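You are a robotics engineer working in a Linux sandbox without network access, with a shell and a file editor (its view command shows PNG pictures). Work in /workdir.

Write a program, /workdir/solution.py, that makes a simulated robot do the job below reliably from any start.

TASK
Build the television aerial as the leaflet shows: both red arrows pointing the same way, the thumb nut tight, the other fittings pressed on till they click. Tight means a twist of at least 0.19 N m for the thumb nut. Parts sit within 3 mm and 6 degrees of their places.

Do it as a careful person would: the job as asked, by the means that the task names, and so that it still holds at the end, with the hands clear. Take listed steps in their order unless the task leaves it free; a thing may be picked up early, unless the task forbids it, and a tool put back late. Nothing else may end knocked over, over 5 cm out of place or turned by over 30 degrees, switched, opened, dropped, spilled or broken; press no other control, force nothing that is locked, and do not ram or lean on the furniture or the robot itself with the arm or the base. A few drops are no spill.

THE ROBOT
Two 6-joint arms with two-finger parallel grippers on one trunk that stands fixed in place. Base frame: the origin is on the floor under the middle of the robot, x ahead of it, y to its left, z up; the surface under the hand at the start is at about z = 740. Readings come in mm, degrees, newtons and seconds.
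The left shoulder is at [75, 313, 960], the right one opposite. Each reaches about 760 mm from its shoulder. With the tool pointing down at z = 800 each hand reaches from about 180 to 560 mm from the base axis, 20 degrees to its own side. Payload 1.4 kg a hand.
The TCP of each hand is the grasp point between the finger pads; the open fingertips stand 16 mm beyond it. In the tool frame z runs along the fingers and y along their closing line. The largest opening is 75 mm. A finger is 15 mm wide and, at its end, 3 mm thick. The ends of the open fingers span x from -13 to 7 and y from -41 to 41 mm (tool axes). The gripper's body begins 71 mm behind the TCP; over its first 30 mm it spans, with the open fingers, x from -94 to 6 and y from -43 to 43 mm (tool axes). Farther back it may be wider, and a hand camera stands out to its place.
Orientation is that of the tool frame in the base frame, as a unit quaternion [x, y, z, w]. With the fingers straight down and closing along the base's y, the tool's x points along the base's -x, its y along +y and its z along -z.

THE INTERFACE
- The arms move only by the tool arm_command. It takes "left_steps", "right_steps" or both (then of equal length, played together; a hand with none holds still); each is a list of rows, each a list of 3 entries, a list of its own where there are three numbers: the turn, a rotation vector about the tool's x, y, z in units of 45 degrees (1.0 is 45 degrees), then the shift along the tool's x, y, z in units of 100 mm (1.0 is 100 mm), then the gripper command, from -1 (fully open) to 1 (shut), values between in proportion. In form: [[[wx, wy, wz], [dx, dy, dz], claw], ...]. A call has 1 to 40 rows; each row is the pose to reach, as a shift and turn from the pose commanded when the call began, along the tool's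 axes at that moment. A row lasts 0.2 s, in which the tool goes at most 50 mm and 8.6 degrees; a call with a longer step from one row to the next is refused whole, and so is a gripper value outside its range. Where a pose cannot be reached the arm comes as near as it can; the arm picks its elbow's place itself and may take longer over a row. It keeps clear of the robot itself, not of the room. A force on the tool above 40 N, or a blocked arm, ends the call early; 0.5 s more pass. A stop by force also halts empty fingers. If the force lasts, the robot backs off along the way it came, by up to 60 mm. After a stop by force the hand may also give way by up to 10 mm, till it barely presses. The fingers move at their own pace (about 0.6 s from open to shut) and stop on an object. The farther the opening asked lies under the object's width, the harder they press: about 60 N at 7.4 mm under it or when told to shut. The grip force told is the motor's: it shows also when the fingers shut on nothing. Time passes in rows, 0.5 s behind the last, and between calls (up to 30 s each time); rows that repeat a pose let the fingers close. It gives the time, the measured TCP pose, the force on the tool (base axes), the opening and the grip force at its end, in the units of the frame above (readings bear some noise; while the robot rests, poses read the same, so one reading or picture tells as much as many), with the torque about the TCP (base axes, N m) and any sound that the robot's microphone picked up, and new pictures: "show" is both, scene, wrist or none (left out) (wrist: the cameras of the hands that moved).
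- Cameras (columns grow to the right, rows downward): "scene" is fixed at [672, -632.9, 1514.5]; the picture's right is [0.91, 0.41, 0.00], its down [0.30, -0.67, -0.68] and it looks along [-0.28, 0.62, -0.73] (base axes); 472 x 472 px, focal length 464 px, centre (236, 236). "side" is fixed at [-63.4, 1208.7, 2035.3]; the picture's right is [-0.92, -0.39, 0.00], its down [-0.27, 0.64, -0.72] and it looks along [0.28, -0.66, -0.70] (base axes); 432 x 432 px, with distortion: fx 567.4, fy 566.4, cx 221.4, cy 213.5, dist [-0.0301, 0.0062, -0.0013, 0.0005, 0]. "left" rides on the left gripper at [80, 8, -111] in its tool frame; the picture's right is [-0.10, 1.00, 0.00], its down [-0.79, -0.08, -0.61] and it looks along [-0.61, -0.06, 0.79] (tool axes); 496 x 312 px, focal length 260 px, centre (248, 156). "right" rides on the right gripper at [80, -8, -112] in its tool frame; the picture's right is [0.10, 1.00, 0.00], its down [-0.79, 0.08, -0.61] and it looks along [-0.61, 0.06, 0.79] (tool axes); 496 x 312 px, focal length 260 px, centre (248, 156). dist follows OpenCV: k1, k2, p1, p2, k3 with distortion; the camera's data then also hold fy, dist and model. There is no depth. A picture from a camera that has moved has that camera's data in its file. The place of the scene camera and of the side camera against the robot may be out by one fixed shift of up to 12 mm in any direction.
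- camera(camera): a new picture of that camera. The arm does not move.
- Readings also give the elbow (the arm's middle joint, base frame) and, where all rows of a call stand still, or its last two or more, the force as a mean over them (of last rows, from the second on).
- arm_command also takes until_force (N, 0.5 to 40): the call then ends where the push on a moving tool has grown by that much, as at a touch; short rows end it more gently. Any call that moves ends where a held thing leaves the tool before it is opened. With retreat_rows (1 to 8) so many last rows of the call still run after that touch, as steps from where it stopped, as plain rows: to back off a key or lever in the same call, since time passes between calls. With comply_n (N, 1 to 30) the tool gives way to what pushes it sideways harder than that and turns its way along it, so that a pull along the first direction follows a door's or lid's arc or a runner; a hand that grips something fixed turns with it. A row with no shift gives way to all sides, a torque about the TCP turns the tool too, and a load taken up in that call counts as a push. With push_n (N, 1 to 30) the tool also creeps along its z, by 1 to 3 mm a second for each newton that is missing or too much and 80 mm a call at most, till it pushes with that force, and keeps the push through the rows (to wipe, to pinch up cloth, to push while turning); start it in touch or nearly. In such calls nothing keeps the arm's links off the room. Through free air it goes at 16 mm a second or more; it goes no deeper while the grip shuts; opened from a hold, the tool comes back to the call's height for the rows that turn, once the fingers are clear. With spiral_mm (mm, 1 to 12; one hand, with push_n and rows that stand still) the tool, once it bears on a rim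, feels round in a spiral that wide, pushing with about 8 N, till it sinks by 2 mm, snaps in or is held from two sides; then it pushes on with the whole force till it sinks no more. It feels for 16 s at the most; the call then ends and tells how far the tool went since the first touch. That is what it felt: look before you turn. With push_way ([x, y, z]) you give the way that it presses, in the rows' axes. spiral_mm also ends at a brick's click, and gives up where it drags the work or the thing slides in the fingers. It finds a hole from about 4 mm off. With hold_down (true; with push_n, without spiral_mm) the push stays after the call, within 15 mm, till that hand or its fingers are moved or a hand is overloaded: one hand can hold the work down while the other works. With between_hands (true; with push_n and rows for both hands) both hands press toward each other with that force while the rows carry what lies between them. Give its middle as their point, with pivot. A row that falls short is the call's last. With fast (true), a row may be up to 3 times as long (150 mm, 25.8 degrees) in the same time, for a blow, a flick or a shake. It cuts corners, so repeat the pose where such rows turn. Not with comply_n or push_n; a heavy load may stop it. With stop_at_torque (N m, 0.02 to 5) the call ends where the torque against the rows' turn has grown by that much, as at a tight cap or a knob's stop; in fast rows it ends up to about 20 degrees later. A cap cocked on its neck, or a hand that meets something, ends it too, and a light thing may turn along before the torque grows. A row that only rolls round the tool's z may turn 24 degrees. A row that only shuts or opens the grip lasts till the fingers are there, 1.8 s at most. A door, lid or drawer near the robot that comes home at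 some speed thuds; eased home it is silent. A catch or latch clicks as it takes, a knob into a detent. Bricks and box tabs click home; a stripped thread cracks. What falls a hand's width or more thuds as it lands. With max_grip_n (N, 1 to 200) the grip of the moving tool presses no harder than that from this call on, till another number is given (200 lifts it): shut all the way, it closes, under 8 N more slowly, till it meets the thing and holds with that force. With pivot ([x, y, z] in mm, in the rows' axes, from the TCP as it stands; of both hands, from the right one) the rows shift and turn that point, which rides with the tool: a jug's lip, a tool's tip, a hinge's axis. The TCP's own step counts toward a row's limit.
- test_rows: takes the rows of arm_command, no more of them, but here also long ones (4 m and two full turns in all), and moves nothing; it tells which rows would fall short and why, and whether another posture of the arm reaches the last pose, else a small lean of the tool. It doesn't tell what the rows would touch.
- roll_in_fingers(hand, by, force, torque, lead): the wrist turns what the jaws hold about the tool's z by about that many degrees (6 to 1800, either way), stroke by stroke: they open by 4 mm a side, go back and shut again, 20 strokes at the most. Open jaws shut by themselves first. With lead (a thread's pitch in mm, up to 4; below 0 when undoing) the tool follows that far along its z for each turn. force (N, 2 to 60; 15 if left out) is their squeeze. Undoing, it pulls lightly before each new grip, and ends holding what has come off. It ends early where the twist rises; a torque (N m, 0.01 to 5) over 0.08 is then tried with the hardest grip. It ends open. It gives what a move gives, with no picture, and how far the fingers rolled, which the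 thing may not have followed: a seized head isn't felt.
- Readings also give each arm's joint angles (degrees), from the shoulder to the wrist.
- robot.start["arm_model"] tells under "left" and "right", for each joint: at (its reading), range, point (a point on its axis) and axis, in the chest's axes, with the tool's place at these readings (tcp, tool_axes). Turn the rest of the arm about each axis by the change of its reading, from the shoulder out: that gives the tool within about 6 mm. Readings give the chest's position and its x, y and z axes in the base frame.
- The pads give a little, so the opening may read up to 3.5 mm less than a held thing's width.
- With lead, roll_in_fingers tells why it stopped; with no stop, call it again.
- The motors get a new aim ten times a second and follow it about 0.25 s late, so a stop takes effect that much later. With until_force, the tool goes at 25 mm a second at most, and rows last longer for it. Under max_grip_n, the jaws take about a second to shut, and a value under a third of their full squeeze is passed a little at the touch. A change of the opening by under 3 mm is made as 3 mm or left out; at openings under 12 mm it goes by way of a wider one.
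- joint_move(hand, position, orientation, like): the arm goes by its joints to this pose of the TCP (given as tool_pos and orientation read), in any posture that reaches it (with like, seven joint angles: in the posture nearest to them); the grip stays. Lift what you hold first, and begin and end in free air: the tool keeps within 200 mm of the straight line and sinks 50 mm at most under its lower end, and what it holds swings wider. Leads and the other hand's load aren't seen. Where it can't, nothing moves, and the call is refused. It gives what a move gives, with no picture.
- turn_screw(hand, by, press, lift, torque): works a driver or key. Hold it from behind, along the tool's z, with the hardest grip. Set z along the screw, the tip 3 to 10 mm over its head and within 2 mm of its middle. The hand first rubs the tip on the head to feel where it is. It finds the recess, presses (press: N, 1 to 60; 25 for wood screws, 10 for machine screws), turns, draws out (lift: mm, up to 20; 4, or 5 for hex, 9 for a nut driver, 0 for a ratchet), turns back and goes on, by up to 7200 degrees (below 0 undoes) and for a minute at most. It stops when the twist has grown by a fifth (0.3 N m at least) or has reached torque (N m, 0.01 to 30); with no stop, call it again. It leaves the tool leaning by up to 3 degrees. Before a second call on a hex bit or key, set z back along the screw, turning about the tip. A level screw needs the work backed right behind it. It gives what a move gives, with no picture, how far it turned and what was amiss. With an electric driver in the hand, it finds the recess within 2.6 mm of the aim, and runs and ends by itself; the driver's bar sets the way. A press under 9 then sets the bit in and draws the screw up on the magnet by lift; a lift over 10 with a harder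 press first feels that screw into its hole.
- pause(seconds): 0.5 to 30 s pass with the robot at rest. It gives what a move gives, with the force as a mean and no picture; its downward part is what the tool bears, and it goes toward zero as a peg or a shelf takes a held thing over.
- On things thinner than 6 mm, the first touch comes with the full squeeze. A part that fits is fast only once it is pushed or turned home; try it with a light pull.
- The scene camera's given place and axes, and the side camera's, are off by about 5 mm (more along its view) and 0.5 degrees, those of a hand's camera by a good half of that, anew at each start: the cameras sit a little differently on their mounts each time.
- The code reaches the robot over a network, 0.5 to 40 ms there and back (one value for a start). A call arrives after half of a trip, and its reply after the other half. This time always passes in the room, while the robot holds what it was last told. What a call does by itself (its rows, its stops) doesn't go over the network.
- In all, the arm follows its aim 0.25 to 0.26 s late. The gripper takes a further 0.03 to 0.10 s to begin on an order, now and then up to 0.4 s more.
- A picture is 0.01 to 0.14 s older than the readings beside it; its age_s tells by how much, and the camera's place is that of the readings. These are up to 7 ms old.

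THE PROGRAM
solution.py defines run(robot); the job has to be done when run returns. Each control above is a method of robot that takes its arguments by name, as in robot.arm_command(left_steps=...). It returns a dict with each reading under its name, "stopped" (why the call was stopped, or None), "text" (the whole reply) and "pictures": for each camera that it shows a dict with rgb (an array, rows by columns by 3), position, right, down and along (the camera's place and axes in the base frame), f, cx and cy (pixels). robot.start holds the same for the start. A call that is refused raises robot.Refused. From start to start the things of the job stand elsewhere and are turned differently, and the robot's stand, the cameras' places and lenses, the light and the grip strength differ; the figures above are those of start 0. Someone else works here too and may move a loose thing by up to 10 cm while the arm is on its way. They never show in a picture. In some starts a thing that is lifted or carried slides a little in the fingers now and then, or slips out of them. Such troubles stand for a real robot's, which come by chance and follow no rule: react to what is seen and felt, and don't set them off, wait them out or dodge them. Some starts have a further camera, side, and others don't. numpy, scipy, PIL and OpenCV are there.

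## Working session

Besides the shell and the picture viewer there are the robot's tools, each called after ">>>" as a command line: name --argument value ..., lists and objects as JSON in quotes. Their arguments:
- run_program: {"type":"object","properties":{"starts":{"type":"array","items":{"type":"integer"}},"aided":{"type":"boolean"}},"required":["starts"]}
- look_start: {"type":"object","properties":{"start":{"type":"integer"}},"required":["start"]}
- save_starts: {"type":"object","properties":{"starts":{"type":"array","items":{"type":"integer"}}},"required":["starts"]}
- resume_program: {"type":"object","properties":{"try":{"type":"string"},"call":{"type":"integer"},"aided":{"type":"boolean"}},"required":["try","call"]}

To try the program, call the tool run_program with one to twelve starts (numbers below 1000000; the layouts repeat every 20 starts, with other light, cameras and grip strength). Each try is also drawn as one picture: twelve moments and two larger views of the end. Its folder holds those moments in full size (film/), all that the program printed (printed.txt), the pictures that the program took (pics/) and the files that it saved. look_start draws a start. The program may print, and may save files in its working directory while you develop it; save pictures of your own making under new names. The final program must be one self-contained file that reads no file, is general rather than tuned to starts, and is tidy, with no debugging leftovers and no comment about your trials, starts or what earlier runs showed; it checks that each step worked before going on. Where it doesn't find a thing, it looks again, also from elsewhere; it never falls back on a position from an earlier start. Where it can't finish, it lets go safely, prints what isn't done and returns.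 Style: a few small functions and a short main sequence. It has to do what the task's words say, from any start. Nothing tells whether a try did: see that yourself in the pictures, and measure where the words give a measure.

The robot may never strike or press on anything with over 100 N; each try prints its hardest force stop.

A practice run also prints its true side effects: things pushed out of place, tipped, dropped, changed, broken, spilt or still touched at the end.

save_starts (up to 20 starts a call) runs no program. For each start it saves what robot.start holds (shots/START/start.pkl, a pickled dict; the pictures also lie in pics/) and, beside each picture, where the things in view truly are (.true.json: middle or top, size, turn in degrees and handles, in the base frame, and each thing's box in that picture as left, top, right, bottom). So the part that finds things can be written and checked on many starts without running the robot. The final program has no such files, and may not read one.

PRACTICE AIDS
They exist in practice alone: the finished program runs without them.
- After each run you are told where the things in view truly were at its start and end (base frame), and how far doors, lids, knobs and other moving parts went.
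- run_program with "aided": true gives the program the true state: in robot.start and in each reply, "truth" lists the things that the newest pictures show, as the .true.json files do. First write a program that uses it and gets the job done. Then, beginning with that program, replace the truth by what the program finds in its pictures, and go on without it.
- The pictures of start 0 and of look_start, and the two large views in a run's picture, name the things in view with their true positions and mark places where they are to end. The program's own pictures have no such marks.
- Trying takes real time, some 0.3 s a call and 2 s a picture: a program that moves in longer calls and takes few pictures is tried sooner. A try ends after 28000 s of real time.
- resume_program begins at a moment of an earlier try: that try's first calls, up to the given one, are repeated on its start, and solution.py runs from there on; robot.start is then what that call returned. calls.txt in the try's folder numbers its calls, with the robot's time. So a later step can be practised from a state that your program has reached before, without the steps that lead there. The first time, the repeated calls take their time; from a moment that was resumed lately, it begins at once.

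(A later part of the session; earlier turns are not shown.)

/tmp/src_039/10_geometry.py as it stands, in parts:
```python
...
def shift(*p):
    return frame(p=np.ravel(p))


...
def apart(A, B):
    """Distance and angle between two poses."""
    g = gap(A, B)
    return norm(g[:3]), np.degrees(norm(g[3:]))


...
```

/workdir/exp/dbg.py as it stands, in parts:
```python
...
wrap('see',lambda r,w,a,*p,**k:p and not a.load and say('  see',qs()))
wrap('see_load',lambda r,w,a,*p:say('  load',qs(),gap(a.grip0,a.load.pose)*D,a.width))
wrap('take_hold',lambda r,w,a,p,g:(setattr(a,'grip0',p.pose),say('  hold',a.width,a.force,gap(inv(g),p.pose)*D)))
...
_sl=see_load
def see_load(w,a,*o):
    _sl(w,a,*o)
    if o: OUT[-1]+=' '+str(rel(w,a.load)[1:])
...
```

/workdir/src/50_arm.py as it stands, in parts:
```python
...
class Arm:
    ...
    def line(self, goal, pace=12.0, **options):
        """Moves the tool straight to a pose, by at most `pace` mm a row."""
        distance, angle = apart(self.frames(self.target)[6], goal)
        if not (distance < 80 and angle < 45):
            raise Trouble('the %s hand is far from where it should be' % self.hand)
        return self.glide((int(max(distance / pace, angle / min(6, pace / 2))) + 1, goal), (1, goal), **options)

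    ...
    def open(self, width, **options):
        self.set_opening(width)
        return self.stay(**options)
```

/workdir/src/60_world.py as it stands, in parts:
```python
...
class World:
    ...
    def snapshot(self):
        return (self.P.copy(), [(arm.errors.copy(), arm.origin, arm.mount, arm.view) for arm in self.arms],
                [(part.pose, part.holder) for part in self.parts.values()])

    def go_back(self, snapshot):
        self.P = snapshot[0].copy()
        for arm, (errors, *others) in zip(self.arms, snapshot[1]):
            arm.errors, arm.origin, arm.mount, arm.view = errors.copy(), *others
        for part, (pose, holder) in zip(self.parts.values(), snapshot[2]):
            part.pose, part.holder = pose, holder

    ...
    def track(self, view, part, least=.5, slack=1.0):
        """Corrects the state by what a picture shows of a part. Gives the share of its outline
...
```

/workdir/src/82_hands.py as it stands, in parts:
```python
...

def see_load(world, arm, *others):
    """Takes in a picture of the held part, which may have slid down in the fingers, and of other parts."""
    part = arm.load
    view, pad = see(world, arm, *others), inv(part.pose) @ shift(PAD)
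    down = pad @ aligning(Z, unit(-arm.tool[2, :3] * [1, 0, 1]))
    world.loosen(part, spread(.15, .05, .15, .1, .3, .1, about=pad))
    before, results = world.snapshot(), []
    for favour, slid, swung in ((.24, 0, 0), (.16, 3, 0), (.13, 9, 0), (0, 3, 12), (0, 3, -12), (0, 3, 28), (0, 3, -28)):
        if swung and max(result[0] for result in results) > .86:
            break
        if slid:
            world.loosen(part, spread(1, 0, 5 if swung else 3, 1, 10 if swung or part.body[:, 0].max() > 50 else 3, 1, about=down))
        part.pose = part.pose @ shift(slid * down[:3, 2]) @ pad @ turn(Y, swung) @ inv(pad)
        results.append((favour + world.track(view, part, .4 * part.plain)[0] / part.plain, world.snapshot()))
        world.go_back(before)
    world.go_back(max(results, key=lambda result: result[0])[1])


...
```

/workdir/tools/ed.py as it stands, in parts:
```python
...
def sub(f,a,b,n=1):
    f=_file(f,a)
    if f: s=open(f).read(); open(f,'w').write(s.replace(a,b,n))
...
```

```bash
cd /workdir && python - <<'E'
exec(open('/workdir/tools/ed.py').read())
sub('82','''def see_load(world, arm, *others):
    """Takes in a picture of the held part, which may have slid down in the fingers, and of other parts."""
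    part = arm.load
''','''def see_load(world, arm, *others, wary=True):
    """Takes in a picture of the held part, which may have slid or swung in the fingers, and of other parts.
    A swing is believed only if it shows against another background too."""
    part = arm.load
''')
sub('82','''    before, results = world.snapshot(), []
    for favour''','''    before, pose, results = world.snapshot(), part.pose, []
    for favour''')
sub('82','''        results.append((favour + world.track(view, part, .4 * part.plain)[0] / part.plain, world.snapshot()))
        world.go_back(before)
    world.go_back(max(results, key=lambda result: result[0])[1])
''','''        quality, angle = world.track(view, part, .4 * part.plain)[0] / part.plain, apart(pose, part.pose)[1]
        results.append((favour + quality - .003 * angle, angle, world.snapshot()))
        world.go_back(before)
    _, angle, after = max(results, key=lambda result: result[0])
    if wary and angle > 9:
        arm.line(shift(10 * Z) @ arm.tool, 5, show=True)
        return see_load(world, arm, *others, wary=False)
    world.go_back(after)
''')
E
sed -i "s/wrap('see_load',lambda r,w,a,\*p:/wrap('see_load',lambda r,w,a,*p,**k:/; s/^def see_load(w,a,\*o):/def see_load(w,a,*o,**k):/; s/^    _sl(w,a,\*o)/    _sl(w,a,*o,**k)/" exp/dbg.py; grep -n "def apart" -A4 src/10*.py; cat exp/r1.py; ./mk dbg r1 && cat src/50_arm.py src/70_moves.py
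```

```text
70:def apart(A, B):
71-    """Distance and angle between two poses."""
72-    g = gap(A, B)
73-    return norm(g[:3]), np.degrees(norm(g[3:]))
74-
def run(robot):
    try:
        w,tag=restore(robot); K=w.parts
        steps=[('survey',lambda:survey(w))]+[(n,lambda n=n:persist(w,K[n],move)) for n in ORDER]; steps.insert(2,('foot',lambda:persist(w,K['foot'],bring_foot)))
        names=[s[0] for s in steps]
        for n,f in steps[names.index(tag)+1 if tag else 0:names.index(LAST)+1]: f(); save(w,n)
        if 'after' in globals(): after(w)
        stand_clear(w)
    except Exception as e: globals()['T0']+=100; say(''.join(l for l in traceback.format_exc().splitlines(True) if '^^' not in l)); print(repr(e))
    finally: dump()
LAST='white'


# ---------------------------------------------------------------- arms

FRICTION = np.array([.1, .15, .15, .12, .12, .15])
STIFFNESS = np.radians([80, 80, 80, 10, 10, 10])
SAG = np.array([0, .23, .1, .75, 1., 0])
EMPTY = 1.5
BEND = np.array([0, -.49, 1, -.51, 0, 0])


def nominal_mount(hand):
    s = SIDE[hand]
    along = unit(np.array([-.6084, -.0599 * s, .7914]))
    right = unit(np.cross([-.7875, -.0775 * s, -.6113], along))
    return frame(np.c_[right, np.cross(along, right), along], (80.2, 7.9 * s, -111.5))


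class Arm:
    """One arm. Each true joint angle is the read one plus four errors: play, a fixed offset, a sag
    under the hand's weight and a drift over its range. The arm's base may be shifted too."""

    def __init__(self, robot, hand, state):
        self.robot, self.hand, self.state = robot, hand, state
        self.errors = np.array([0 * SAG, 0 * SAG, SAG, 0 * SAG])
        self.origin, self.mount = np.zeros(3), nominal_mount(hand)
        self.lag, self.way, self.travel = np.zeros(6), np.zeros(6), 0.0
        self.read, self.load, self.claw, self.clicked = None, None, -1.0, False
        self.view = self.white = self.held = None
        self.unsure = False
        self.take(robot.start)
        self.command, self.target = forward(hand, self.read), self.q

    def take(self, reply):
        x = np.array(reply[self.hand + '_orientation'], float)
        pose = shift(reply[self.hand + '_tool_pos']) @ turn(unit(x[:3]), 2 * np.degrees(np.arctan2(norm(x[:3]), x[3])))
        q = inverse(self.hand, pose)
        if self.read is not None:
            self.travel += np.abs(q - self.read).max()
        self.read, self.reply, self.width = q, reply, reply[self.hand + '_width']
        self.force, self.torque = np.array(reply[self.hand + '_ft_force']), np.array(reply[self.hand + '_torque'])
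        self.clicked |= any(line.startswith('heard') and ('snap' in line or 'click' in line) for line in reply['text'].splitlines())
        return reply

    def give(self, q, force, point=(0, 0, 0), torque=(0, 0, 0)):
        """How far the joints' aims must lead for the tool to press with a force at a point of its frame."""
        F = self.frames(q)
        moments = np.cross(apply(F[6], point) - F[:6, :3, 3], force) / 1000 + torque
        return (F[range(6), :3, JOINT_AXES] * moments).sum(1) / STIFFNESS

    def rebase(self):
        """Works out the commanded pose from the motors' load, after a call that chose its own end."""
        self.stay(4)
        lead = self.give(self.q, -self.force, torque=-self.torque)
        self.anchor(lead)
        self.unsure = True

    def anchor(self, lead):
        self.command, self.target, self.lag = forward(self.hand, self.read + lead), self.q, np.zeros(6)

    def causes(self, q):
        """What each of the four errors is multiplied by in a posture."""
        F = np.array(chain(self.hand, q))
        arms, axes = apply(F[5], 90 * Z) - F[:6, :3, 3], F[range(6), :3, JOINT_AXES]
        levers = (axes[:, 1] * arms[:, 0] - axes[:, 0] * arms[:, 1] - [0, 350, 300, 0, 0, 0]) / 100
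        return np.array([np.ones(6), np.ones(6), levers, (q - [0, 15, 100, 50, 0, 0]) / 60])

    def error(self, q):
        return (self.errors * self.causes(q)).sum(0)

    def frames(self, q):
        return shift(self.origin) @ np.array(chain(self.hand, q))

    def solve(self, G):
        return inverse(self.hand, shift(-self.origin) @ G)

    def leeway(self, q):
        """Degrees left before a joint's limit."""
        read = q - self.errors[1]
        return np.minimum(read - LOW, HIGH - read).min(-1)

    def tool_at(self, read):
        return self.frames(read + self.error(read))[6]

    @property
    def q(self):
        return self.read + self.error(self.read)

    @property
    def tool(self):
        return self.tool_at(self.read)

    def call(self, rows, show=None, **options):
        if show:
            options['show'] = 'wrist'
        reply = self.take(self.robot.arm_command(**{self.hand + '_steps': rows}, **options))
        if self.load and self.width < max(self.held - 4, EMPTY):
            part, self.load = self.load, None
            self.rebase()
            if self.width > EMPTY:
                self.load, self.held = part, self.width
            raise Astray(part, 'has slipped')
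        return reply

    def stay(self, rows=1, **options):
        return self.call([[[0, 0, 0], [0, 0, 0], self.claw]] * rows, **options)

    def send(self, aims, **options):
        """Commands tool poses, one a row, or more where a step is too long. False if the arm fell short."""
        poses = [self.command]
        for aim in aims:
            last = poses[-1]
            n = int(max(np.divide(apart(last, aim), (48, 8.3)))) + 1
            poses += [between(last, aim, (k + 1) / n) for k in range(n)]
        for k in range(1, len(poses), 40):
            steps = [gap(self.command, pose) for pose in poses[k:k + 40]]
            self.command = poses[k:k + 40][-1]
            reply = self.call([[(np.degrees(g[3:]) / 45).tolist(), (g[:3] / 100).tolist(), self.claw] for g in steps],
                              **(options if k + 40 >= len(poses) else {}))
            if reply['stopped'] or 'out of reach' in reply['text']:
                self.rebase()
                return False
        return True

    def follow(self, targets, free=True, push=(0, 0, 0), point=(0, 0, 0), **options):
        """Runs through true joint angles, allowing for friction. What is out of reach is given up in reach,
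        not in height. In free air the arm's lag is measured anew."""
        aims, last, error = [], self.target, self.error(self.read)
        for q in targets:
            self.way, last = np.where(np.abs(q - last) > .04, np.sign(q - last), self.way), q
            error = self.error(q - error)
            aim = q - error + self.lag + FRICTION * self.way + self.give(q, push, point)
            aim += max(0, LOW[2] - aim[2]) * BEND
            aims.append(forward(self.hand, np.clip(aim, LOW, HIGH)))
        self.target = last
        if not self.send(aims, **options):
            return False
        if free:
            miss = np.abs(last - self.q).max()
            self.lag = self.lag + .6 * (last - self.q) / max(1, miss)
            self.lag /= max(1, np.abs(self.lag).max() / 1.8)
            return miss < 2.5
        return True

    def glide(self, *legs, **options):
        """Moves the tool through straight legs, each a number of rows and the pose that it ends in."""
        poses = [self.frames(self.target)[6]]
        for rows, goal in legs:
            poses += [between(poses[-1], goal, (k + 1) / rows) for k in range(rows)]
        return self.follow(self.solve(np.array(poses[1:])), **options)

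    def line(self, goal, pace=12.0, **options):
        """Moves the tool straight to a pose, by at most `pace` mm a row."""
        distance, angle = apart(self.frames(self.target)[6], goal)
        if not (distance < 80 and angle < 45):
            raise Trouble('the %s hand is far from where it should be' % self.hand)
        return self.glide((int(max(distance / pace, angle / min(6, pace / 2))) + 1, goal), (1, goal), **options)

    def bear(self, force, point=(0, 0, 0), torque=(0, 0, 0), rows=3, **options):
        """Stays where it is and presses with a force at a point; with no force it comes to rest."""
        self.target = self.q
        aim = forward(self.hand, self.read + self.lag + self.give(self.q, force, point, torque))
        return self.send([between(self.command, aim, min(1, (k + 1) / rows)) for k in range(rows + 1)], **options)

    def relax(self, **options):
        return self.bear((0, 0, 0), **options)

    def sweep(self, path, **options):
        """Moves through postures by the joints, easing into each. A doubtful record of the command drifts on the way."""
        targets = []
        for a, b in zip(path, path[1:]):
            stations = [forward(self.hand, q) for q in np.linspace(a, b, 7)]
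            distance, angle = np.max([apart(A, B) for A, B in zip(stations, stations[1:])], 0) * 6
            n = int(max(distance / 36, angle / 7)) + 1
            targets += [a + (b - a) * t for t in np.r_[np.arange(1, n) / n, 1 - .35 / n, 1]]
        arrived = self.follow(targets + targets[-1:], **options)
        if arrived and self.unsure and np.abs(inverse(self.hand, self.command) - self.read).max() > 1:
            self.anchor(FRICTION * self.way)
        return arrived

    def set_opening(self, width):
        self.claw = float(np.clip(1 - width / 37.5, -1, 1))

    def open(self, width, **options):
        self.set_opening(width)
        return self.stay(**options)


# ---------------------------------------------------------------- getting about

def within_limits(arm, q):
    return np.clip(q, LOW + 5 + arm.errors[1], HIGH - 5 + arm.errors[1])


def lifted(arm, q, z):
    """A posture with the tool raised to a height, and drawn in as far as that needs."""
    G = arm.frames(q)[6]
    G[2, 3] = max(G[2, 3], z)
    inward = unit((shoulder(arm.hand) - G[:3, 3]) * [1, 1, 0])
    Q = arm.solve(np.array([shift(inward * d) @ G for d in range(0, 200, 10)]))
    return within_limits(arm, Q[np.argmax((Q[:, 2] > 40) & (Q[:, 3] < 88))])


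def rest(hand):
    return inverse(hand, pointing((270, 420 * SIDE[hand], 1000), 25 * SIDE[hand], 10))


def route(world, arm, goal):
    """Postures that lead to the goal posture with room to spare."""
    boxes, hand, start = world.obstacles(arm, now=True), world.hand(arm), arm.q
    ends = [world.room(arm, q, hand, boxes) for q in (start, goal)]

    def margin(path, enough):
        steps = [np.linspace(a, b, int(norm((b - a) * [8, 8, 6, 4, 3, 3]) / 14) + 2)[1:] for a, b in zip(path, path[1:])]
        postures, worst = np.concatenate(steps), FAR
        for k in np.random.default_rng(0).permutation(len(postures)):
            need = min(24, ends[0] - 1 + 1.5 * k, ends[1] - 1 + 1.5 * (len(postures) - 1 - k))
            room = world.room(arm, postures[k], hand, boxes)
            worst = min(worst, room - need, 100 * (room - min(*ends, 6) + 1.5))
            if worst < enough:
                break
        return worst

    heights = [forward(arm.hand, q)[2, 3] for q in (start, goal)]
    backs = [within_limits(arm, arm.solve(arm.frames(q)[6] @ shift(-70 * Z))) for q in (start, goal)]
    paths, detours = [[start, goal]], []
    for z in sorted([min(heights) + 30, *(max(heights) + np.array([0, 35, 70, 110, 160, 220]))]):
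        up, down, back_up, back_down = (lifted(arm, q, z) for q in (start, goal, *backs))
        paths += [[start, up, goal], [start, down, goal], [start, up, down, goal]]
        detours += [[start, up, rest(arm.hand), down, goal], [start, up, back_down, backs[1], goal], [start, backs[0], back_up, down, goal]]
    best, chosen = -25, None
    for path in paths + detours:
        value = margin(path, best)
        if value > best:
            best, chosen = value, path
        if best >= 0:
            break
    if chosen is None:
        raise Trouble('no free way for the %s arm' % arm.hand)
    return [q for k, q in enumerate(chosen) if k == 0 or np.abs(q - chosen[k - 1]).max() > .3 or k == len(chosen) - 1]


def go(world, arm, q, **options):
    """Takes an arm through free air to a posture."""
    for _ in range(3):
        if arm.sweep(route(world, arm, q), **options):
            return
        arm.rebase()
        if norm(arm.force) > 10:
            break
    raise Trouble('the %s arm was stopped on its way' % arm.hand)


def travel(world, arm, goal, **options):
    """Takes an arm to a posture or a tool pose, with the other arm out of the way."""
    for other in world.arms:
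        if other is not arm and np.abs(other.q - rest(other.hand)).max() > 12:
            go(world, other, rest(other.hand))
    go(world, arm, arm.solve(goal) if goal.ndim == 2 else goal, **options)


def effort(arm, Q):
    return norm((Q - arm.q) * [1, 1, .7, .5, .5, .4])


def viewpoint(world, arm, point, distance, unlike, facing, room):
    """A posture whose camera has a clear view of a point: from another direction than those
    in `unlike`, and as much along the line `facing` as may be. Gives its price too."""
    sight = unit(np.array([-.33, 0, .94]))
    poses = np.array([pointing((0, 0, 0), yaw, pitch) for yaw in range(-180, 180, 15) for pitch in (-20, -5, 10, 25, 40)])
    spans = np.repeat([1, 1.2, 1.5, 2], len(poses))
    poses = np.tile(poses, (4, 1, 1))
    ways = poses[:, :3, :3] @ sight
    poses[:, :3, 3] = point - ways * distance * spans[:, None] - poses[:, :3, :3] @ arm.mount[:3, 3]
    Q = arm.solve(poses)
    cost = effort(arm, Q) + 200 * spans + 40 * np.abs(ways[:, 2] + .88) - 300 * np.minimum(np.abs(ways @ facing), .6)
    for other in unlike:
        cost += 200 * np.exp(-(norm(ways - other) / .45) ** 2)
    boxes, hand = world.obstacles(arm), world.hand(arm)
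    tall = [(BEAM, np.eye(4))] + [(p.shape, inv(world.where(p))) for p in world.known()
                                  if arm not in p.lineage() and norm(world.where(p)[:2, 3] - point[:2]) > 20]
    for k in np.argsort(cost):
        eye = apply(poses[k], arm.mount[:3, 3])
        if arm.leeway(Q[k]) > 7 and world.room(arm, Q[k], hand, boxes) > room and not any(
                hidden(S.solids, apply(M, eye), apply(M, [point - 30 * ways[k]]), 10)[0] for S, M in tall):
            return cost[k] + norm(point - shoulder(arm.hand)) / 2, arm, Q[k], ways[k]
    return np.inf, arm, None, None


def look_at(world, point, distance, unlike, arms=None, facing=0 * Z, room=20):
    """Takes a picture of a point, if it can be seen; its direction is added to the list `unlike`."""
    _, arm, q, way = min((viewpoint(world, arm, point, distance, unlike, facing, room) for arm in arms or world.arms),
                         key=lambda option: option[0])
    if q is None:
        return None
    travel(world, arm, q, show=True)
    unlike.append(way)
    return picture(world, arm)


def picture(world, arm):
    """The newest picture of a hand's camera, tied to the big things in it."""
    view = world.picture(arm)
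    for part in world.known():
        if part.seat is None:
            world.track(view, part, .58)
    return view
```

>>> run_program --starts '[35,36,37,38,39,26,27,33]' --aided true

```text
start 35: the program ran to its end; ended at 1791 s after 811 calls; force stops 0; side effects: none; picture: runs/044_start35/film.png
truly, at the start (base frame, mm): aerial foot middle [563.0, 53.0, 759.0], turned 74.0 degrees; aerial boom middle [362.0, 15.0, 749.0], turned -94.0 degrees; thick washer middle [475.0, -289.0, 750.0], turned 37.0 degrees; aerial mast middle [462.0, -241.0, 815.0], turned -90.0 degrees; gain knob middle [488.0, -404.0, 756.0], turned 6.0 degrees; thumb nut middle [402.0, -331.0, 755.0], turned 90.0 degrees; reflector grid middle [637.0, -320.0, 797.0], turned 0.0 degrees; loop dipole middle [557.0, -320.0, 760.0], turned 0.0 degrees; dipole lid middle [452.0, -349.0, 754.0], turned 171.0 degrees; director rod middle [446.0, 322.0, 760.0], turned 1.0 degrees; director rod middle [646.0, 400.0, 751.0], turned 59.0 degrees; director rod middle [404.0, 321.0, 760.0], turned 1.0 degrees; director rod middle [516.0, 379.0, 755.0], turned 4.0 degrees; director rod middle [352.0, 338.0, 755.0], turned 11.0 degrees; director rod middle [488.0, 323.0, 760.0], turned 1.0 degrees; director rod middle [616.0, 280.0, 755.0], turned 15.0 degrees
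truly, at the end (base frame, mm): aerial foot middle [486.0, 12.0, 759.0], turned 81.0 degrees; aerial boom middle [487.0, 15.0, 868.0], turned 83.0 degrees; thick washer middle [486.0, 12.0, 873.0], turned -35.0 degrees; aerial mast middle [486.0, 12.0, 815.0], turned -99.0 degrees; gain knob middle [492.0, -51.0, 776.0], turned -46.0 degrees; thumb nut middle [486.0, 12.0, 882.0], turned 162.0 degrees; reflector grid middle [465.0, -165.0, 919.0], turned 83.0 degrees; loop dipole middle [471.0, -115.0, 882.0], turned -97.0 degrees; dipole lid middle [471.0, -115.0, 898.0], turned -96.0 degrees; director rod middle [477.0, -70.0, 882.0], turned -97.0 degrees; director rod middle [481.0, -34.0, 882.0], turned -97.0 degrees; director rod middle [492.0, 58.0, 882.0], turned -97.0 degrees; director rod middle [496.0, 92.0, 882.0], turned 84.0 degrees; director rod middle [500.0, 127.0, 882.0], turned -97.0 degrees; director rod middle [504.0, 162.0, 882.0], turned 83.0 degrees; director rod middle [508.0, 197.0, 882.0], turned -96.0 degrees
Trying again: the boom has shifted too far in the fingers
Trying again: the boom has shifted too far in the fingers
Trying again: the green doesn't go in
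rss 282 MB cpu 272 s wall 1208 s

start 36: the program ran to its end; ended at 1207 s after 553 calls; force stops 0; side effects: rc back tipped; rc back was pushed out of place; picture: runs/044_start36/film.png
truly, at the start (base frame, mm): aerial foot middle [503.0, 110.0, 759.0], turned 68.0 degrees; aerial boom middle [308.0, 110.0, 749.0], turned -86.0 degrees; thick washer middle [426.0, -217.0, 750.0], turned -159.0 degrees; aerial mast middle [380.0, -148.0, 815.0], turned -90.0 degrees; gain knob middle [296.0, -215.0, 756.0], turned -123.0 degrees; thumb nut middle [360.0, -235.0, 755.0], turned -55.0 degrees; reflector grid middle [555.0, -228.0, 797.0], turned 0.0 degrees; loop dipole middle [475.0, -228.0, 760.0], turned 0.0 degrees; dipole lid middle [372.0, -292.0, 754.0], turned -92.0 degrees; director rod middle [390.0, 439.0, 760.0], turned -2.0 degrees; director rod middle [516.0, 436.0, 760.0], turned -2.0 degrees; director rod middle [348.0, 440.0, 760.0], turned -2.0 degrees; director rod middle [474.0, 437.0, 760.0], turned -2.0 degrees; director rod middle [306.0, 442.0, 760.0], turned -2.0 degrees; director rod middle [432.0, 438.0, 760.0], turned -2.0 degrees; director rod middle [596.0, 457.0, 748.0], turned 42.0 degrees
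truly, at the end (base frame, mm): aerial foot middle [444.0, 40.0, 759.0], turned 60.0 degrees; aerial boom middle [446.0, 43.0, 868.0], turned 59.0 degrees; thick washer middle [444.0, 40.0, 873.0], turned -136.0 degrees; aerial mast middle [444.0, 40.0, 815.0], turned -120.0 degrees; gain knob middle [426.0, -21.0, 776.0], turned 176.0 degrees; thumb nut middle [444.0, 40.0, 882.0], turned 75.0 degrees; reflector grid middle [353.0, -112.0, 919.0], turned 59.0 degrees; loop dipole middle [379.0, -70.0, 882.0], turned -121.0 degrees; dipole lid middle [389.0, -274.0, 772.0], turned -34.0 degrees; director rod middle [390.0, 439.0, 760.0], turned -2.0 degrees; director rod middle [516.0, 436.0, 760.0], turned -2.0 degrees; director rod middle [348.0, 440.0, 760.0], turned -2.0 degrees; director rod middle [474.0, 437.0, 760.0], turned -2.0 degrees; director rod middle [306.0, 442.0, 760.0], turned -2.0 degrees; director rod middle [432.0, 438.0, 760.0], turned -2.0 degrees; director rod middle [596.0, 457.0, 748.0], turned 42.0 degrees
Trying again: the lid has slipped
Trying again: the lid isn't where it was
Trying again: the fingers have missed the lid
Trying again: no way was found to move the lid
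Trying again: the lid isn't where it was
Trying again: the lid isn't where it was
Trying again: no way was found to move the lid
Trying again: no way was found to move the lid
Trying again: no way was found to move the lid
Trying again: the fingers have missed the lid
Trying again: the fingers have missed the lid
Trying again: the lid isn't where it was
Trouble('the lid could not be put in place')
rss 278 MB cpu 172 s wall 747 s

start 37: the program ran to its end; ended at 1866 s after 860 calls; force stops 0; side effects: none; picture: runs/044_start37/film.png
truly, at the start (base frame, mm): aerial foot middle [478.0, -79.0, 759.0], turned -126.0 degrees; aerial boom middle [313.0, -39.0, 749.0], turned -91.0 degrees; thick washer middle [421.0, -309.0, 750.0], turned -175.0 degrees; aerial mast middle [380.0, -298.0, 815.0], turned -90.0 degrees; gain knob middle [308.0, -288.0, 756.0], turned 116.0 degrees; thumb nut middle [400.0, -360.0, 755.0], turned 95.0 degrees; reflector grid middle [555.0, -378.0, 797.0], turned 0.0 degrees; loop dipole middle [475.0, -378.0, 760.0], turned 0.0 degrees; dipole lid middle [353.0, -438.0, 754.0], turned -152.0 degrees; director rod middle [411.0, 284.0, 760.0], turned 3.0 degrees; director rod middle [548.0, 253.0, 755.0], turned 6.0 degrees; director rod middle [371.0, 311.0, 755.0], turned 6.0 degrees; director rod middle [495.0, 288.0, 760.0], turned 3.0 degrees; director rod middle [295.0, 255.0, 751.0], turned 173.0 degrees; director rod middle [453.0, 286.0, 760.0], turned 3.0 degrees; director rod middle [578.0, 292.0, 760.0], turned 3.0 degrees
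truly, at the end (base frame, mm): aerial foot middle [451.0, -5.0, 759.0], turned 62.0 degrees; aerial boom middle [452.0, -3.0, 868.0], turned 62.0 degrees; thick washer middle [450.0, -5.0, 873.0], turned -36.0 degrees; aerial mast middle [451.0, -5.0, 815.0], turned 62.0 degrees; gain knob middle [435.0, -67.0, 776.0], turned 62.0 degrees; thumb nut middle [451.0, -5.0, 882.0], turned 120.0 degrees; reflector grid middle [367.0, -163.0, 919.0], turned 62.0 degrees; loop dipole middle [390.0, -118.0, 882.0], turned 62.0 degrees; dipole lid middle [390.0, -118.0, 897.0], turned -118.0 degrees; director rod middle [412.0, -78.0, 882.0], turned 62.0 degrees; director rod middle [429.0, -46.0, 882.0], turned -117.0 degrees; director rod middle [472.0, 35.0, 882.0], turned -117.0 degrees; director rod middle [489.0, 66.0, 882.0], turned 62.0 degrees; director rod middle [505.0, 97.0, 882.0], turned 62.0 degrees; director rod middle [521.0, 128.0, 882.0], turned -119.0 degrees; director rod middle [538.0, 159.0, 882.0], turned -118.0 degrees
Trying again: the boom isn't where it was
Trying again: the mast isn't where it was
Trying again: the boom isn't where it was
rss 323 MB cpu 263 s wall 1227 s

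start 38: the program ran to its end; ended at 271 s after 104 calls; force stops 0; side effects: ae boom is still touched; picture: runs/044_start38/film.png
truly, at the start (base frame, mm): aerial foot middle [380.0, -18.0, 759.0], turned -36.0 degrees; aerial boom middle [213.0, 18.0, 749.0], turned -94.0 degrees; thick washer middle [235.0, -388.0, 750.0], turned 91.0 degrees; aerial mast middle [285.0, -250.0, 815.0], turned -92.0 degrees; gain knob middle [423.0, -256.0, 756.0], turned -92.0 degrees; thumb nut middle [222.0, -337.0, 755.0], turned 88.0 degrees; reflector grid middle [457.0, -336.0, 797.0], turned -2.0 degrees; loop dipole middle [377.0, -333.0, 760.0], turned -2.0 degrees; dipole lid middle [316.0, -368.0, 754.0], turned 140.0 degrees; director rod middle [276.0, 349.0, 760.0], turned -3.0 degrees; director rod middle [402.0, 342.0, 760.0], turned -3.0 degrees; director rod middle [234.0, 352.0, 760.0], turned -3.0 degrees; director rod middle [360.0, 344.0, 760.0], turned -3.0 degrees; director rod middle [192.0, 354.0, 760.0], turned -3.0 degrees; director rod middle [318.0, 347.0, 760.0], turned -3.0 degrees; director rod middle [444.0, 339.0, 760.0], turned -3.0 degrees
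truly, at the end (base frame, mm): aerial foot middle [332.0, -16.0, 759.0], turned 101.0 degrees; aerial boom middle [202.0, -7.0, 820.0], turned -93.0 degrees; thick washer middle [235.0, -388.0, 750.0], turned 91.0 degrees; aerial mast middle [332.0, -16.0, 815.0], turned 101.0 degrees; gain knob middle [359.0, -74.0, 776.0], turned 24.0 degrees; thumb nut middle [222.0, -337.0, 755.0], turned 88.0 degrees; reflector grid middle [457.0, -336.0, 797.0], turned -2.0 degrees; loop dipole middle [377.0, -333.0, 760.0], turned -2.0 degrees; dipole lid middle [316.0, -368.0, 754.0], turned 140.0 degrees; director rod middle [276.0, 349.0, 760.0], turned -3.0 degrees; director rod middle [402.0, 342.0, 760.0], turned -3.0 degrees; director rod middle [234.0, 352.0, 760.0], turned -3.0 degrees; director rod middle [360.0, 344.0, 760.0], turned -3.0 degrees; director rod middle [192.0, 354.0, 760.0], turned -3.0 degrees; director rod middle [318.0, 347.0, 760.0], turned -3.0 degrees; director rod middle [444.0, 339.0, 760.0], turned -3.0 degrees
Trying again: no free way for the right arm
Trying again: no free way for the right arm
Trying again: no free way for the right arm
Trying again: no free way for the right arm
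Trying again: no free way for the right arm
Trying again: no free way for the right arm
Trying again: no free way for the right arm
Trying again: no free way for the right arm
Trying again: no free way for the right arm
Trying again: no free way for the right arm
Trying again: no free way for the right arm
Trying again: no free way for the right arm
Trouble('the boom could not be put in place')
rss 353 MB cpu 89 s wall 273 s

start 39: the program ran to its end; ended at 336 s after 132 calls; force stops 0; side effects: none; picture: runs/044_start39/film.png
truly, at the start (base frame, mm): aerial foot middle [377.0, 52.0, 759.0], turned 4.0 degrees; aerial boom middle [203.0, -40.0, 749.0], turned -85.0 degrees; thick washer middle [229.0, -344.0, 750.0], turned -172.0 degrees; aerial mast middle [280.0, -298.0, 815.0], turned -90.0 degrees; gain knob middle [186.0, -267.0, 753.0], turned 148.0 degrees; thumb nut middle [274.0, -373.0, 755.0], turned 77.0 degrees; reflector grid middle [455.0, -378.0, 797.0], turned 0.0 degrees; loop dipole middle [375.0, -378.0, 760.0], turned 0.0 degrees; dipole lid middle [323.0, -377.0, 754.0], turned -178.0 degrees; director rod middle [294.0, 281.0, 760.0], turned -5.0 degrees; director rod middle [419.0, 269.0, 760.0], turned -5.0 degrees; director rod middle [252.0, 285.0, 760.0], turned -5.0 degrees; director rod middle [377.0, 273.0, 760.0], turned -5.0 degrees; director rod middle [195.0, 316.0, 755.0], turned 179.0 degrees; director rod middle [337.0, 253.0, 755.0], turned 167.0 degrees; director rod middle [461.0, 265.0, 760.0], turned -5.0 degrees
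truly, at the end (base frame, mm): aerial foot middle [383.0, 11.0, 759.0], turned 77.0 degrees; aerial boom middle [203.0, -40.0, 749.0], turned -85.0 degrees; thick washer middle [229.0, -344.0, 750.0], turned -172.0 degrees; aerial mast middle [383.0, 11.0, 815.0], turned 77.0 degrees; gain knob middle [384.0, -53.0, 776.0], turned 75.0 degrees; thumb nut middle [274.0, -373.0, 755.0], turned 77.0 degrees; reflector grid middle [455.0, -378.0, 797.0], turned 0.0 degrees; loop dipole middle [375.0, -378.0, 760.0], turned 0.0 degrees; dipole lid middle [323.0, -377.0, 754.0], turned -178.0 degrees; director rod middle [294.0, 281.0, 760.0], turned -5.0 degrees; director rod middle [419.0, 269.0, 760.0], turned -5.0 degrees; director rod middle [252.0, 285.0, 760.0], turned -5.0 degrees; director rod middle [377.0, 273.0, 760.0], turned -5.0 degrees; director rod middle [195.0, 316.0, 755.0], turned 179.0 degrees; director rod middle [337.0, 253.0, 755.0], turned 167.0 degrees; director rod middle [461.0, 265.0, 760.0], turned -5.0 degrees
Trying again: the knob isn't where it was
Trying again: no way was found to move the boom
Trying again: no way was found to move the boom
Trying again: no way was found to move the boom
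Trying again: no way was found to move the boom
Trying again: no way was found to move the boom
Trying again: no way was found to move the boom
Trying again: no way was found to move the boom
Trying again: no way was found to move the boom
Trying again: no way was found to move the boom
Trying again: no way was found to move the boom
Trying again: no way was found to move the boom
Trying again: no way was found to move the boom
Trouble('the boom could not be put in place')
rss 287 MB cpu 268 s wall 535 s

start 26: the program ran to its end; ended at 2003 s after 750 calls; force stops 0; side effects: none; picture: runs/044_start26/film.png
truly, at the start (base frame, mm): aerial foot middle [452.0, 180.0, 759.0], turned 176.0 degrees; aerial boom middle [264.0, 116.0, 749.0], turned -86.0 degrees; thick washer middle [286.0, -168.0, 750.0], turned 89.0 degrees; aerial mast middle [346.0, -139.0, 815.0], turned -91.0 degrees; gain knob middle [340.0, -351.0, 752.0], turned 90.0 degrees; thumb nut middle [284.0, -228.0, 755.0], turned 89.0 degrees; reflector grid middle [520.0, -223.0, 797.0], turned -1.0 degrees; loop dipole middle [440.0, -221.0, 760.0], turned -1.0 degrees; dipole lid middle [376.0, -234.0, 754.0], turned -124.0 degrees; director rod middle [335.0, 429.0, 760.0], turned 1.0 degrees; director rod middle [461.0, 432.0, 760.0], turned 1.0 degrees; director rod middle [293.0, 428.0, 760.0], turned 1.0 degrees; director rod middle [419.0, 431.0, 760.0], turned 1.0 degrees; director rod middle [251.0, 427.0, 760.0], turned 1.0 degrees; director rod middle [377.0, 430.0, 760.0], turned 1.0 degrees; director rod middle [535.0, 502.0, 751.0], turned -27.0 degrees
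truly, at the end (base frame, mm): aerial foot middle [411.0, 57.0, 759.0], turned 66.0 degrees; aerial boom middle [412.0, 60.0, 868.0], turned 65.0 degrees; thick washer middle [411.0, 57.0, 873.0], turned 111.0 degrees; aerial mast middle [411.0, 57.0, 815.0], turned 67.0 degrees; gain knob middle [400.0, -5.0, 776.0], turned -37.0 degrees; thumb nut middle [411.0, 57.0, 882.0], turned 178.0 degrees; reflector grid middle [337.0, -104.0, 919.0], turned 65.0 degrees; loop dipole middle [358.0, -59.0, 882.0], turned -115.0 degrees; dipole lid middle [358.0, -59.0, 897.0], turned -115.0 degrees; director rod middle [377.0, -17.0, 882.0], turned -114.0 degrees; director rod middle [392.0, 16.0, 882.0], turned -114.0 degrees; director rod middle [430.0, 99.0, 882.0], turned -114.0 degrees; director rod middle [445.0, 131.0, 882.0], turned -114.0 degrees; director rod middle [459.0, 163.0, 882.0], turned -114.0 degrees; director rod middle [474.0, 195.0, 882.0], turned -115.0 degrees; director rod middle [488.0, 227.0, 882.0], turned 65.0 degrees
Trying again: the red isn't where it was
Trying again: no way was found to move the white
Trying again: the white isn't where it was
Trying again: the white was not found
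rss 296 MB cpu 400 s wall 1310 s

start 27: the program ran to its end; ended at 1523 s after 682 calls; force stops 0; side effects: none; picture: runs/044_start27/film.png
truly, at the start (base frame, mm): aerial foot middle [487.0, 31.0, 759.0], turned 67.0 degrees; aerial boom middle [321.0, -43.0, 749.0], turned -89.0 degrees; thick washer middle [345.0, -400.0, 750.0], turned 76.0 degrees; aerial mast middle [380.0, -298.0, 815.0], turned -90.0 degrees; gain knob middle [270.0, -463.0, 752.0], turned 94.0 degrees; thumb nut middle [409.0, -346.0, 755.0], turned -14.0 degrees; reflector grid middle [555.0, -378.0, 797.0], turned 0.0 degrees; loop dipole middle [467.0, -420.0, 760.0], turned 176.0 degrees; dipole lid middle [397.0, -442.0, 754.0], turned 10.0 degrees; director rod middle [394.0, 297.0, 760.0], turned -8.0 degrees; director rod middle [519.0, 280.0, 760.0], turned -8.0 degrees; director rod middle [362.0, 349.0, 755.0], turned 178.0 degrees; director rod middle [477.0, 286.0, 760.0], turned -8.0 degrees; director rod middle [289.0, 334.0, 753.0], turned 172.0 degrees; director rod middle [435.0, 291.0, 760.0], turned -8.0 degrees; director rod middle [611.0, 360.0, 747.0], turned -141.0 degrees
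truly, at the end (base frame, mm): aerial foot middle [430.0, 26.0, 759.0], turned 103.0 degrees; aerial boom middle [429.0, 28.0, 868.0], turned 103.0 degrees; thick washer middle [430.0, 26.0, 873.0], turned -104.0 degrees; aerial mast middle [430.0, 26.0, 815.0], turned -77.0 degrees; gain knob middle [459.0, -31.0, 776.0], turned 82.0 degrees; thumb nut middle [430.0, 26.0, 882.0], turned 34.0 degrees; reflector grid middle [470.0, -148.0, 919.0], turned 104.0 degrees; loop dipole middle [458.0, -99.0, 882.0], turned -77.0 degrees; dipole lid middle [458.0, -99.0, 897.0], turned 103.0 degrees; director rod middle [448.0, -55.0, 882.0], turned -77.0 degrees; director rod middle [440.0, -19.0, 882.0], turned -76.0 degrees; director rod middle [420.0, 70.0, 882.0], turned -77.0 degrees; director rod middle [412.0, 104.0, 882.0], turned 103.0 degrees; director rod middle [404.0, 138.0, 882.0], turned 102.0 degrees; director rod middle [396.0, 173.0, 882.0], turned 103.0 degrees; director rod middle [388.0, 207.0, 882.0], turned 103.0 degrees
rss 276 MB cpu 213 s wall 1046 s

start 33: the program ran to its end; ended at 1207 s after 586 calls; force stops 0; side effects: none; picture: runs/044_start33/film.png
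truly, at the start (base frame, mm): aerial foot middle [510.0, -6.0, 759.0], turned 57.0 degrees; aerial boom middle [304.0, -61.0, 749.0], turned -88.0 degrees; thick washer middle [379.0, -395.0, 750.0], turned 71.0 degrees; aerial mast middle [395.0, -345.0, 815.0], turned -89.0 degrees; gain knob middle [306.0, -379.0, 756.0], turned 133.0 degrees; thumb nut middle [336.0, -436.0, 755.0], turned 91.0 degrees; reflector grid middle [571.0, -421.0, 797.0], turned 1.0 degrees; loop dipole middle [490.0, -478.0, 760.0], turned 17.0 degrees; dipole lid middle [407.0, -464.0, 754.0], turned 1.0 degrees; director rod middle [393.0, 249.0, 760.0], turned 0.0 degrees; director rod middle [519.0, 249.0, 760.0], turned 0.0 degrees; director rod middle [351.0, 249.0, 760.0], turned 0.0 degrees; director rod middle [477.0, 249.0, 760.0], turned 0.0 degrees; director rod middle [309.0, 250.0, 760.0], turned 0.0 degrees; director rod middle [435.0, 249.0, 760.0], turned 0.0 degrees; director rod middle [589.0, 236.0, 752.0], turned 0.0 degrees
truly, at the end (base frame, mm): aerial foot middle [458.0, 2.0, 759.0], turned 55.0 degrees; aerial boom middle [460.0, 5.0, 868.0], turned 56.0 degrees; thick washer middle [458.0, 2.0, 873.0], turned 54.0 degrees; aerial mast middle [458.0, 2.0, 815.0], turned 56.0 degrees; gain knob middle [435.0, -57.0, 776.0], turned 67.0 degrees; thumb nut middle [458.0, 2.0, 882.0], turned -139.0 degrees; reflector grid middle [359.0, -146.0, 919.0], turned 56.0 degrees; loop dipole middle [387.0, -104.0, 882.0], turned 56.0 degrees; dipole lid middle [387.0, -104.0, 897.0], turned 56.0 degrees; director rod middle [413.0, -66.0, 882.0], turned 56.0 degrees; director rod middle [433.0, -36.0, 882.0], turned 56.0 degrees; director rod middle [484.0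, 40.0, 882.0], turned 56.0 degrees; director rod middle [503.0, 69.0, 882.0], turned 56.0 degrees; director rod middle [523.0, 99.0, 882.0], turned 56.0 degrees; director rod middle [542.0, 128.0, 882.0], turned 56.0 degrees; director rod middle [562.0, 157.0, 882.0], turned 56.0 degrees
rss 271 MB cpu 152 s wall 849 s
```

```bash
cd /workdir; ./seg 36 "SAVED reflector" "XXXX" 170 | head -90
```

```text
 825.3 examine True lid(362 -296 754 y88 t0) T(372 -292 754 y-92 t0 z748) #92 q0.70 lead1.60 odds0.0 n1
 825.3 plan lid right final 47.8 [63.8 63.8] [3 27 124 29 -10 -85] [35 28 85 58 -5 -23] cpu0.0
 828.3 see #93 foot0.69 lid0.73
 829.8 see #94 lid0.74
 834.0 hold 46.9 [-0.2 -1 0.9] [-0.67 -0 0.14 -0 0.04 0 ]
 836.5 load #95 lid0.52 [-0.09 -0.05 0.09 -0.22 0.01 0.05] 46.9
 839.2 ! right stopped in row 6 (right hand): the held thing left the tool; the commanded pose is now the measured one ['heard: thud'] False [0.3 -0.5 -0.7] 0.0
 840.6 TROUBLE the lid has slipped lid(412 -291 932 y88 t5) T(390 -280 772 y-41 t90 z748)
 865.1 examine False lid:none T(390 -280 772 y-41 t90 z748) #102 None
 878.3 examine False lid:none T(390 -280 772 y-41 t90 z748) #106 None
 892.9 examine False lid:none T(389 -274 772 y-34 t90 z748) #110 None
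 906.7 examine False lid:none T(389 -274 772 y-34 t90 z748) #113 None
 922.8 examine True lid(544 -546 755 y0 t7) T(389 -274 772 y-34 t90 z748) #117 q0.54 lead2.51 odds0.0 n3
 922.8 plan lid right final 47.8 [63.8 63.8] [-29 61 63 32 -14 -26] [33 19 98 45 -9 -24] cpu0.1
 926.8 TROUBLE the lid isn't where it was lid(543 -546 755 y0 t7) T(389 -274 772 y-34 t90 z748)
 942.3 examine True lid(557 -546 753 y0 t14) T(389 -274 772 y-34 t90 z748) #121 q0.55 lead2.76 odds0.0 n3
 942.3 plan lid right final 47.8 [63.8 63.8] [-30 58 72 20 -17 -25] [33 19 98 45 -9 -24] cpu0.5
 948.0 see #122 lid0.50
 949.5 see #123 lid0.47
 960.5 TROUBLE the fingers have missed the lid lid(557 -546 753 y0 t15) T(389 -274 772 y-34 t90 z748)
 968.5 examine False lid:none T(389 -274 772 y-34 t90 z748) #125 None
 978.5 examine True lid(656 -643 752 y0 t54) T(389 -274 772 y-34 t90 z748) #129 q0.59 lead1.67 odds0.0 n3
 978.5 TROUBLE no way was found to move the lid lid(656 -643 752 y0 t54) T(389 -274 772 y-34 t90 z748)
 986.9 examine False lid:none T(389 -274 772 y-34 t90 z748) #131 None
 994.1 examine False lid:none T(389 -274 772 y-34 t90 z748) #134 None
1000.7 examine False lid:none T(389 -274 772 y-34 t90 z748) #137 None
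1012.1 examine True lid(640 -527 756 y-2 t13) T(389 -274 772 y-34 t90 z748) #141 q0.49 lead1.44 odds0.0 n3
1012.1 plan lid right ('stage' array([339 101 740]) np.float64(1.0)) 47.8 [63.8 63.8] [-24 67 58 14 -13 -17] [60 62 61 57 30 90] cpu0.5
1016.2 TROUBLE the lid isn't where it was lid(640 -527 756 y-2 t13) T(389 -274 772 y-34 t90 z748)
1026.3 examine True lid(651 -523 752 y0 t15) T(389 -274 772 y-34 t90 z748) #145 q0.50 lead1.12 odds0.0 n3
1026.3 plan lid right ('stage' array([355 157 740]) np.float64(1.0)) 47.8 [63.8 63.8] [-24 69 56 12 -17 -17] [59 58 72 24 14 25] cpu0.3
1029.0 TROUBLE the lid isn't where it was lid(651 -523 752 y0 t15) T(389 -274 772 y-34 t90 z748)
1035.9 examine False lid:none T(389 -274 772 y-34 t90 z748) #148 None
1043.0 examine True lid(717 -542 742 y178 t35) T(389 -274 772 y-34 t90 z748) #151 q0.67 lead2.51 odds0.0 n2
1043.0 TROUBLE no way was found to move the lid lid(717 -542 742 y178 t35) T(389 -274 772 y-34 t90 z748)
1052.4 examine True lid(722 -540 742 y180 t35) T(389 -274 772 y-34 t90 z748) #154 q0.49 lead1.41 odds0.0 n3
1052.4 TROUBLE no way was found to move the lid lid(722 -540 742 y180 t35) T(389 -274 772 y-34 t90 z748)
1060.2 examine True lid(719 -539 742 y178 t35) T(389 -274 772 y-34 t90 z748) #156 q0.61 lead9.00 odds0.0 n2
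1060.2 TROUBLE no way was found to move the lid lid(719 -539 742 y178 t35) T(389 -274 772 y-34 t90 z748)
1067.6 examine False lid:none T(389 -274 772 y-34 t90 z748) #158 None
1077.6 examine False lid:none T(389 -274 772 y-34 t90 z748) #162 None
1087.6 examine False lid:none T(389 -274 772 y-34 t90 z748) #166 None
1094.9 examine False lid:none T(389 -274 772 y-34 t90 z748) #169 None
1102.8 examine False lid:none T(389 -274 772 y-34 t90 z748) #172 None
1107.8 examine True lid(393 -458 746 y44 t0) T(389 -274 772 y-34 t90 z748) #174 q0.74 lead2.36 odds0.0 n1
1107.8 plan lid right final 47.8 [63.8 63.8] [-19 42 100 38 0 -63] [37 38 70 72 -1 -22] cpu0.1
1110.6 see #175 foot0.65 lid0.48
1112.0 see #176 lid0.46
1118.7 TROUBLE the fingers have missed the lid lid(393 -457 747 y44 t0) T(389 -274 772 y-34 t90 z748)
1127.9 examine False lid:none T(389 -274 772 y-34 t90 z748) #178 None
1141.5 examine False lid:none T(389 -274 772 y-34 t90 z748) #182 None
1154.9 examine True lid(394 -456 747 y44 t0) T(389 -274 772 y-34 t90 z748) #186 q0.62 lead4.39 odds0.0 n3
1154.9 plan lid right ('stage' array([339 101 740]) np.float64(1.0)) 35.7 [51.7 51.7] [-28 56 76 58 -3 18] [63 64 61 56 10 -87] cpu0.4
1159.4 see #187 lid0.58
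1160.9 see #188 lid0.45
1167.5 TROUBLE the fingers have missed the lid lid(394 -459 747 y44 t0) T(389 -274 772 y-34 t90 z748)
1179.0 examine False lid:none T(389 -274 772 y-34 t90 z748) #191 None
1187.5 examine False lid:none T(389 -274 772 y-34 t90 z748) #194 None
1200.5 examine False lid:none T(389 -274 772 y-34 t90 z748) #198 None
1205.3 examine True lid(373 -472 747 y44 t0) T(389 -274 772 y-34 t90 z748) #200 q0.72 lead1.91 odds0.0 n1
1205.3 plan lid right final 47.8 [63.8 63.8] [-35 36 113 32 0 101] [37 38 70 72 -1 -22] cpu0.4
1207.3 Traceback (most recent call last):
<run_path>.Trouble: the lid could not be put in place
```

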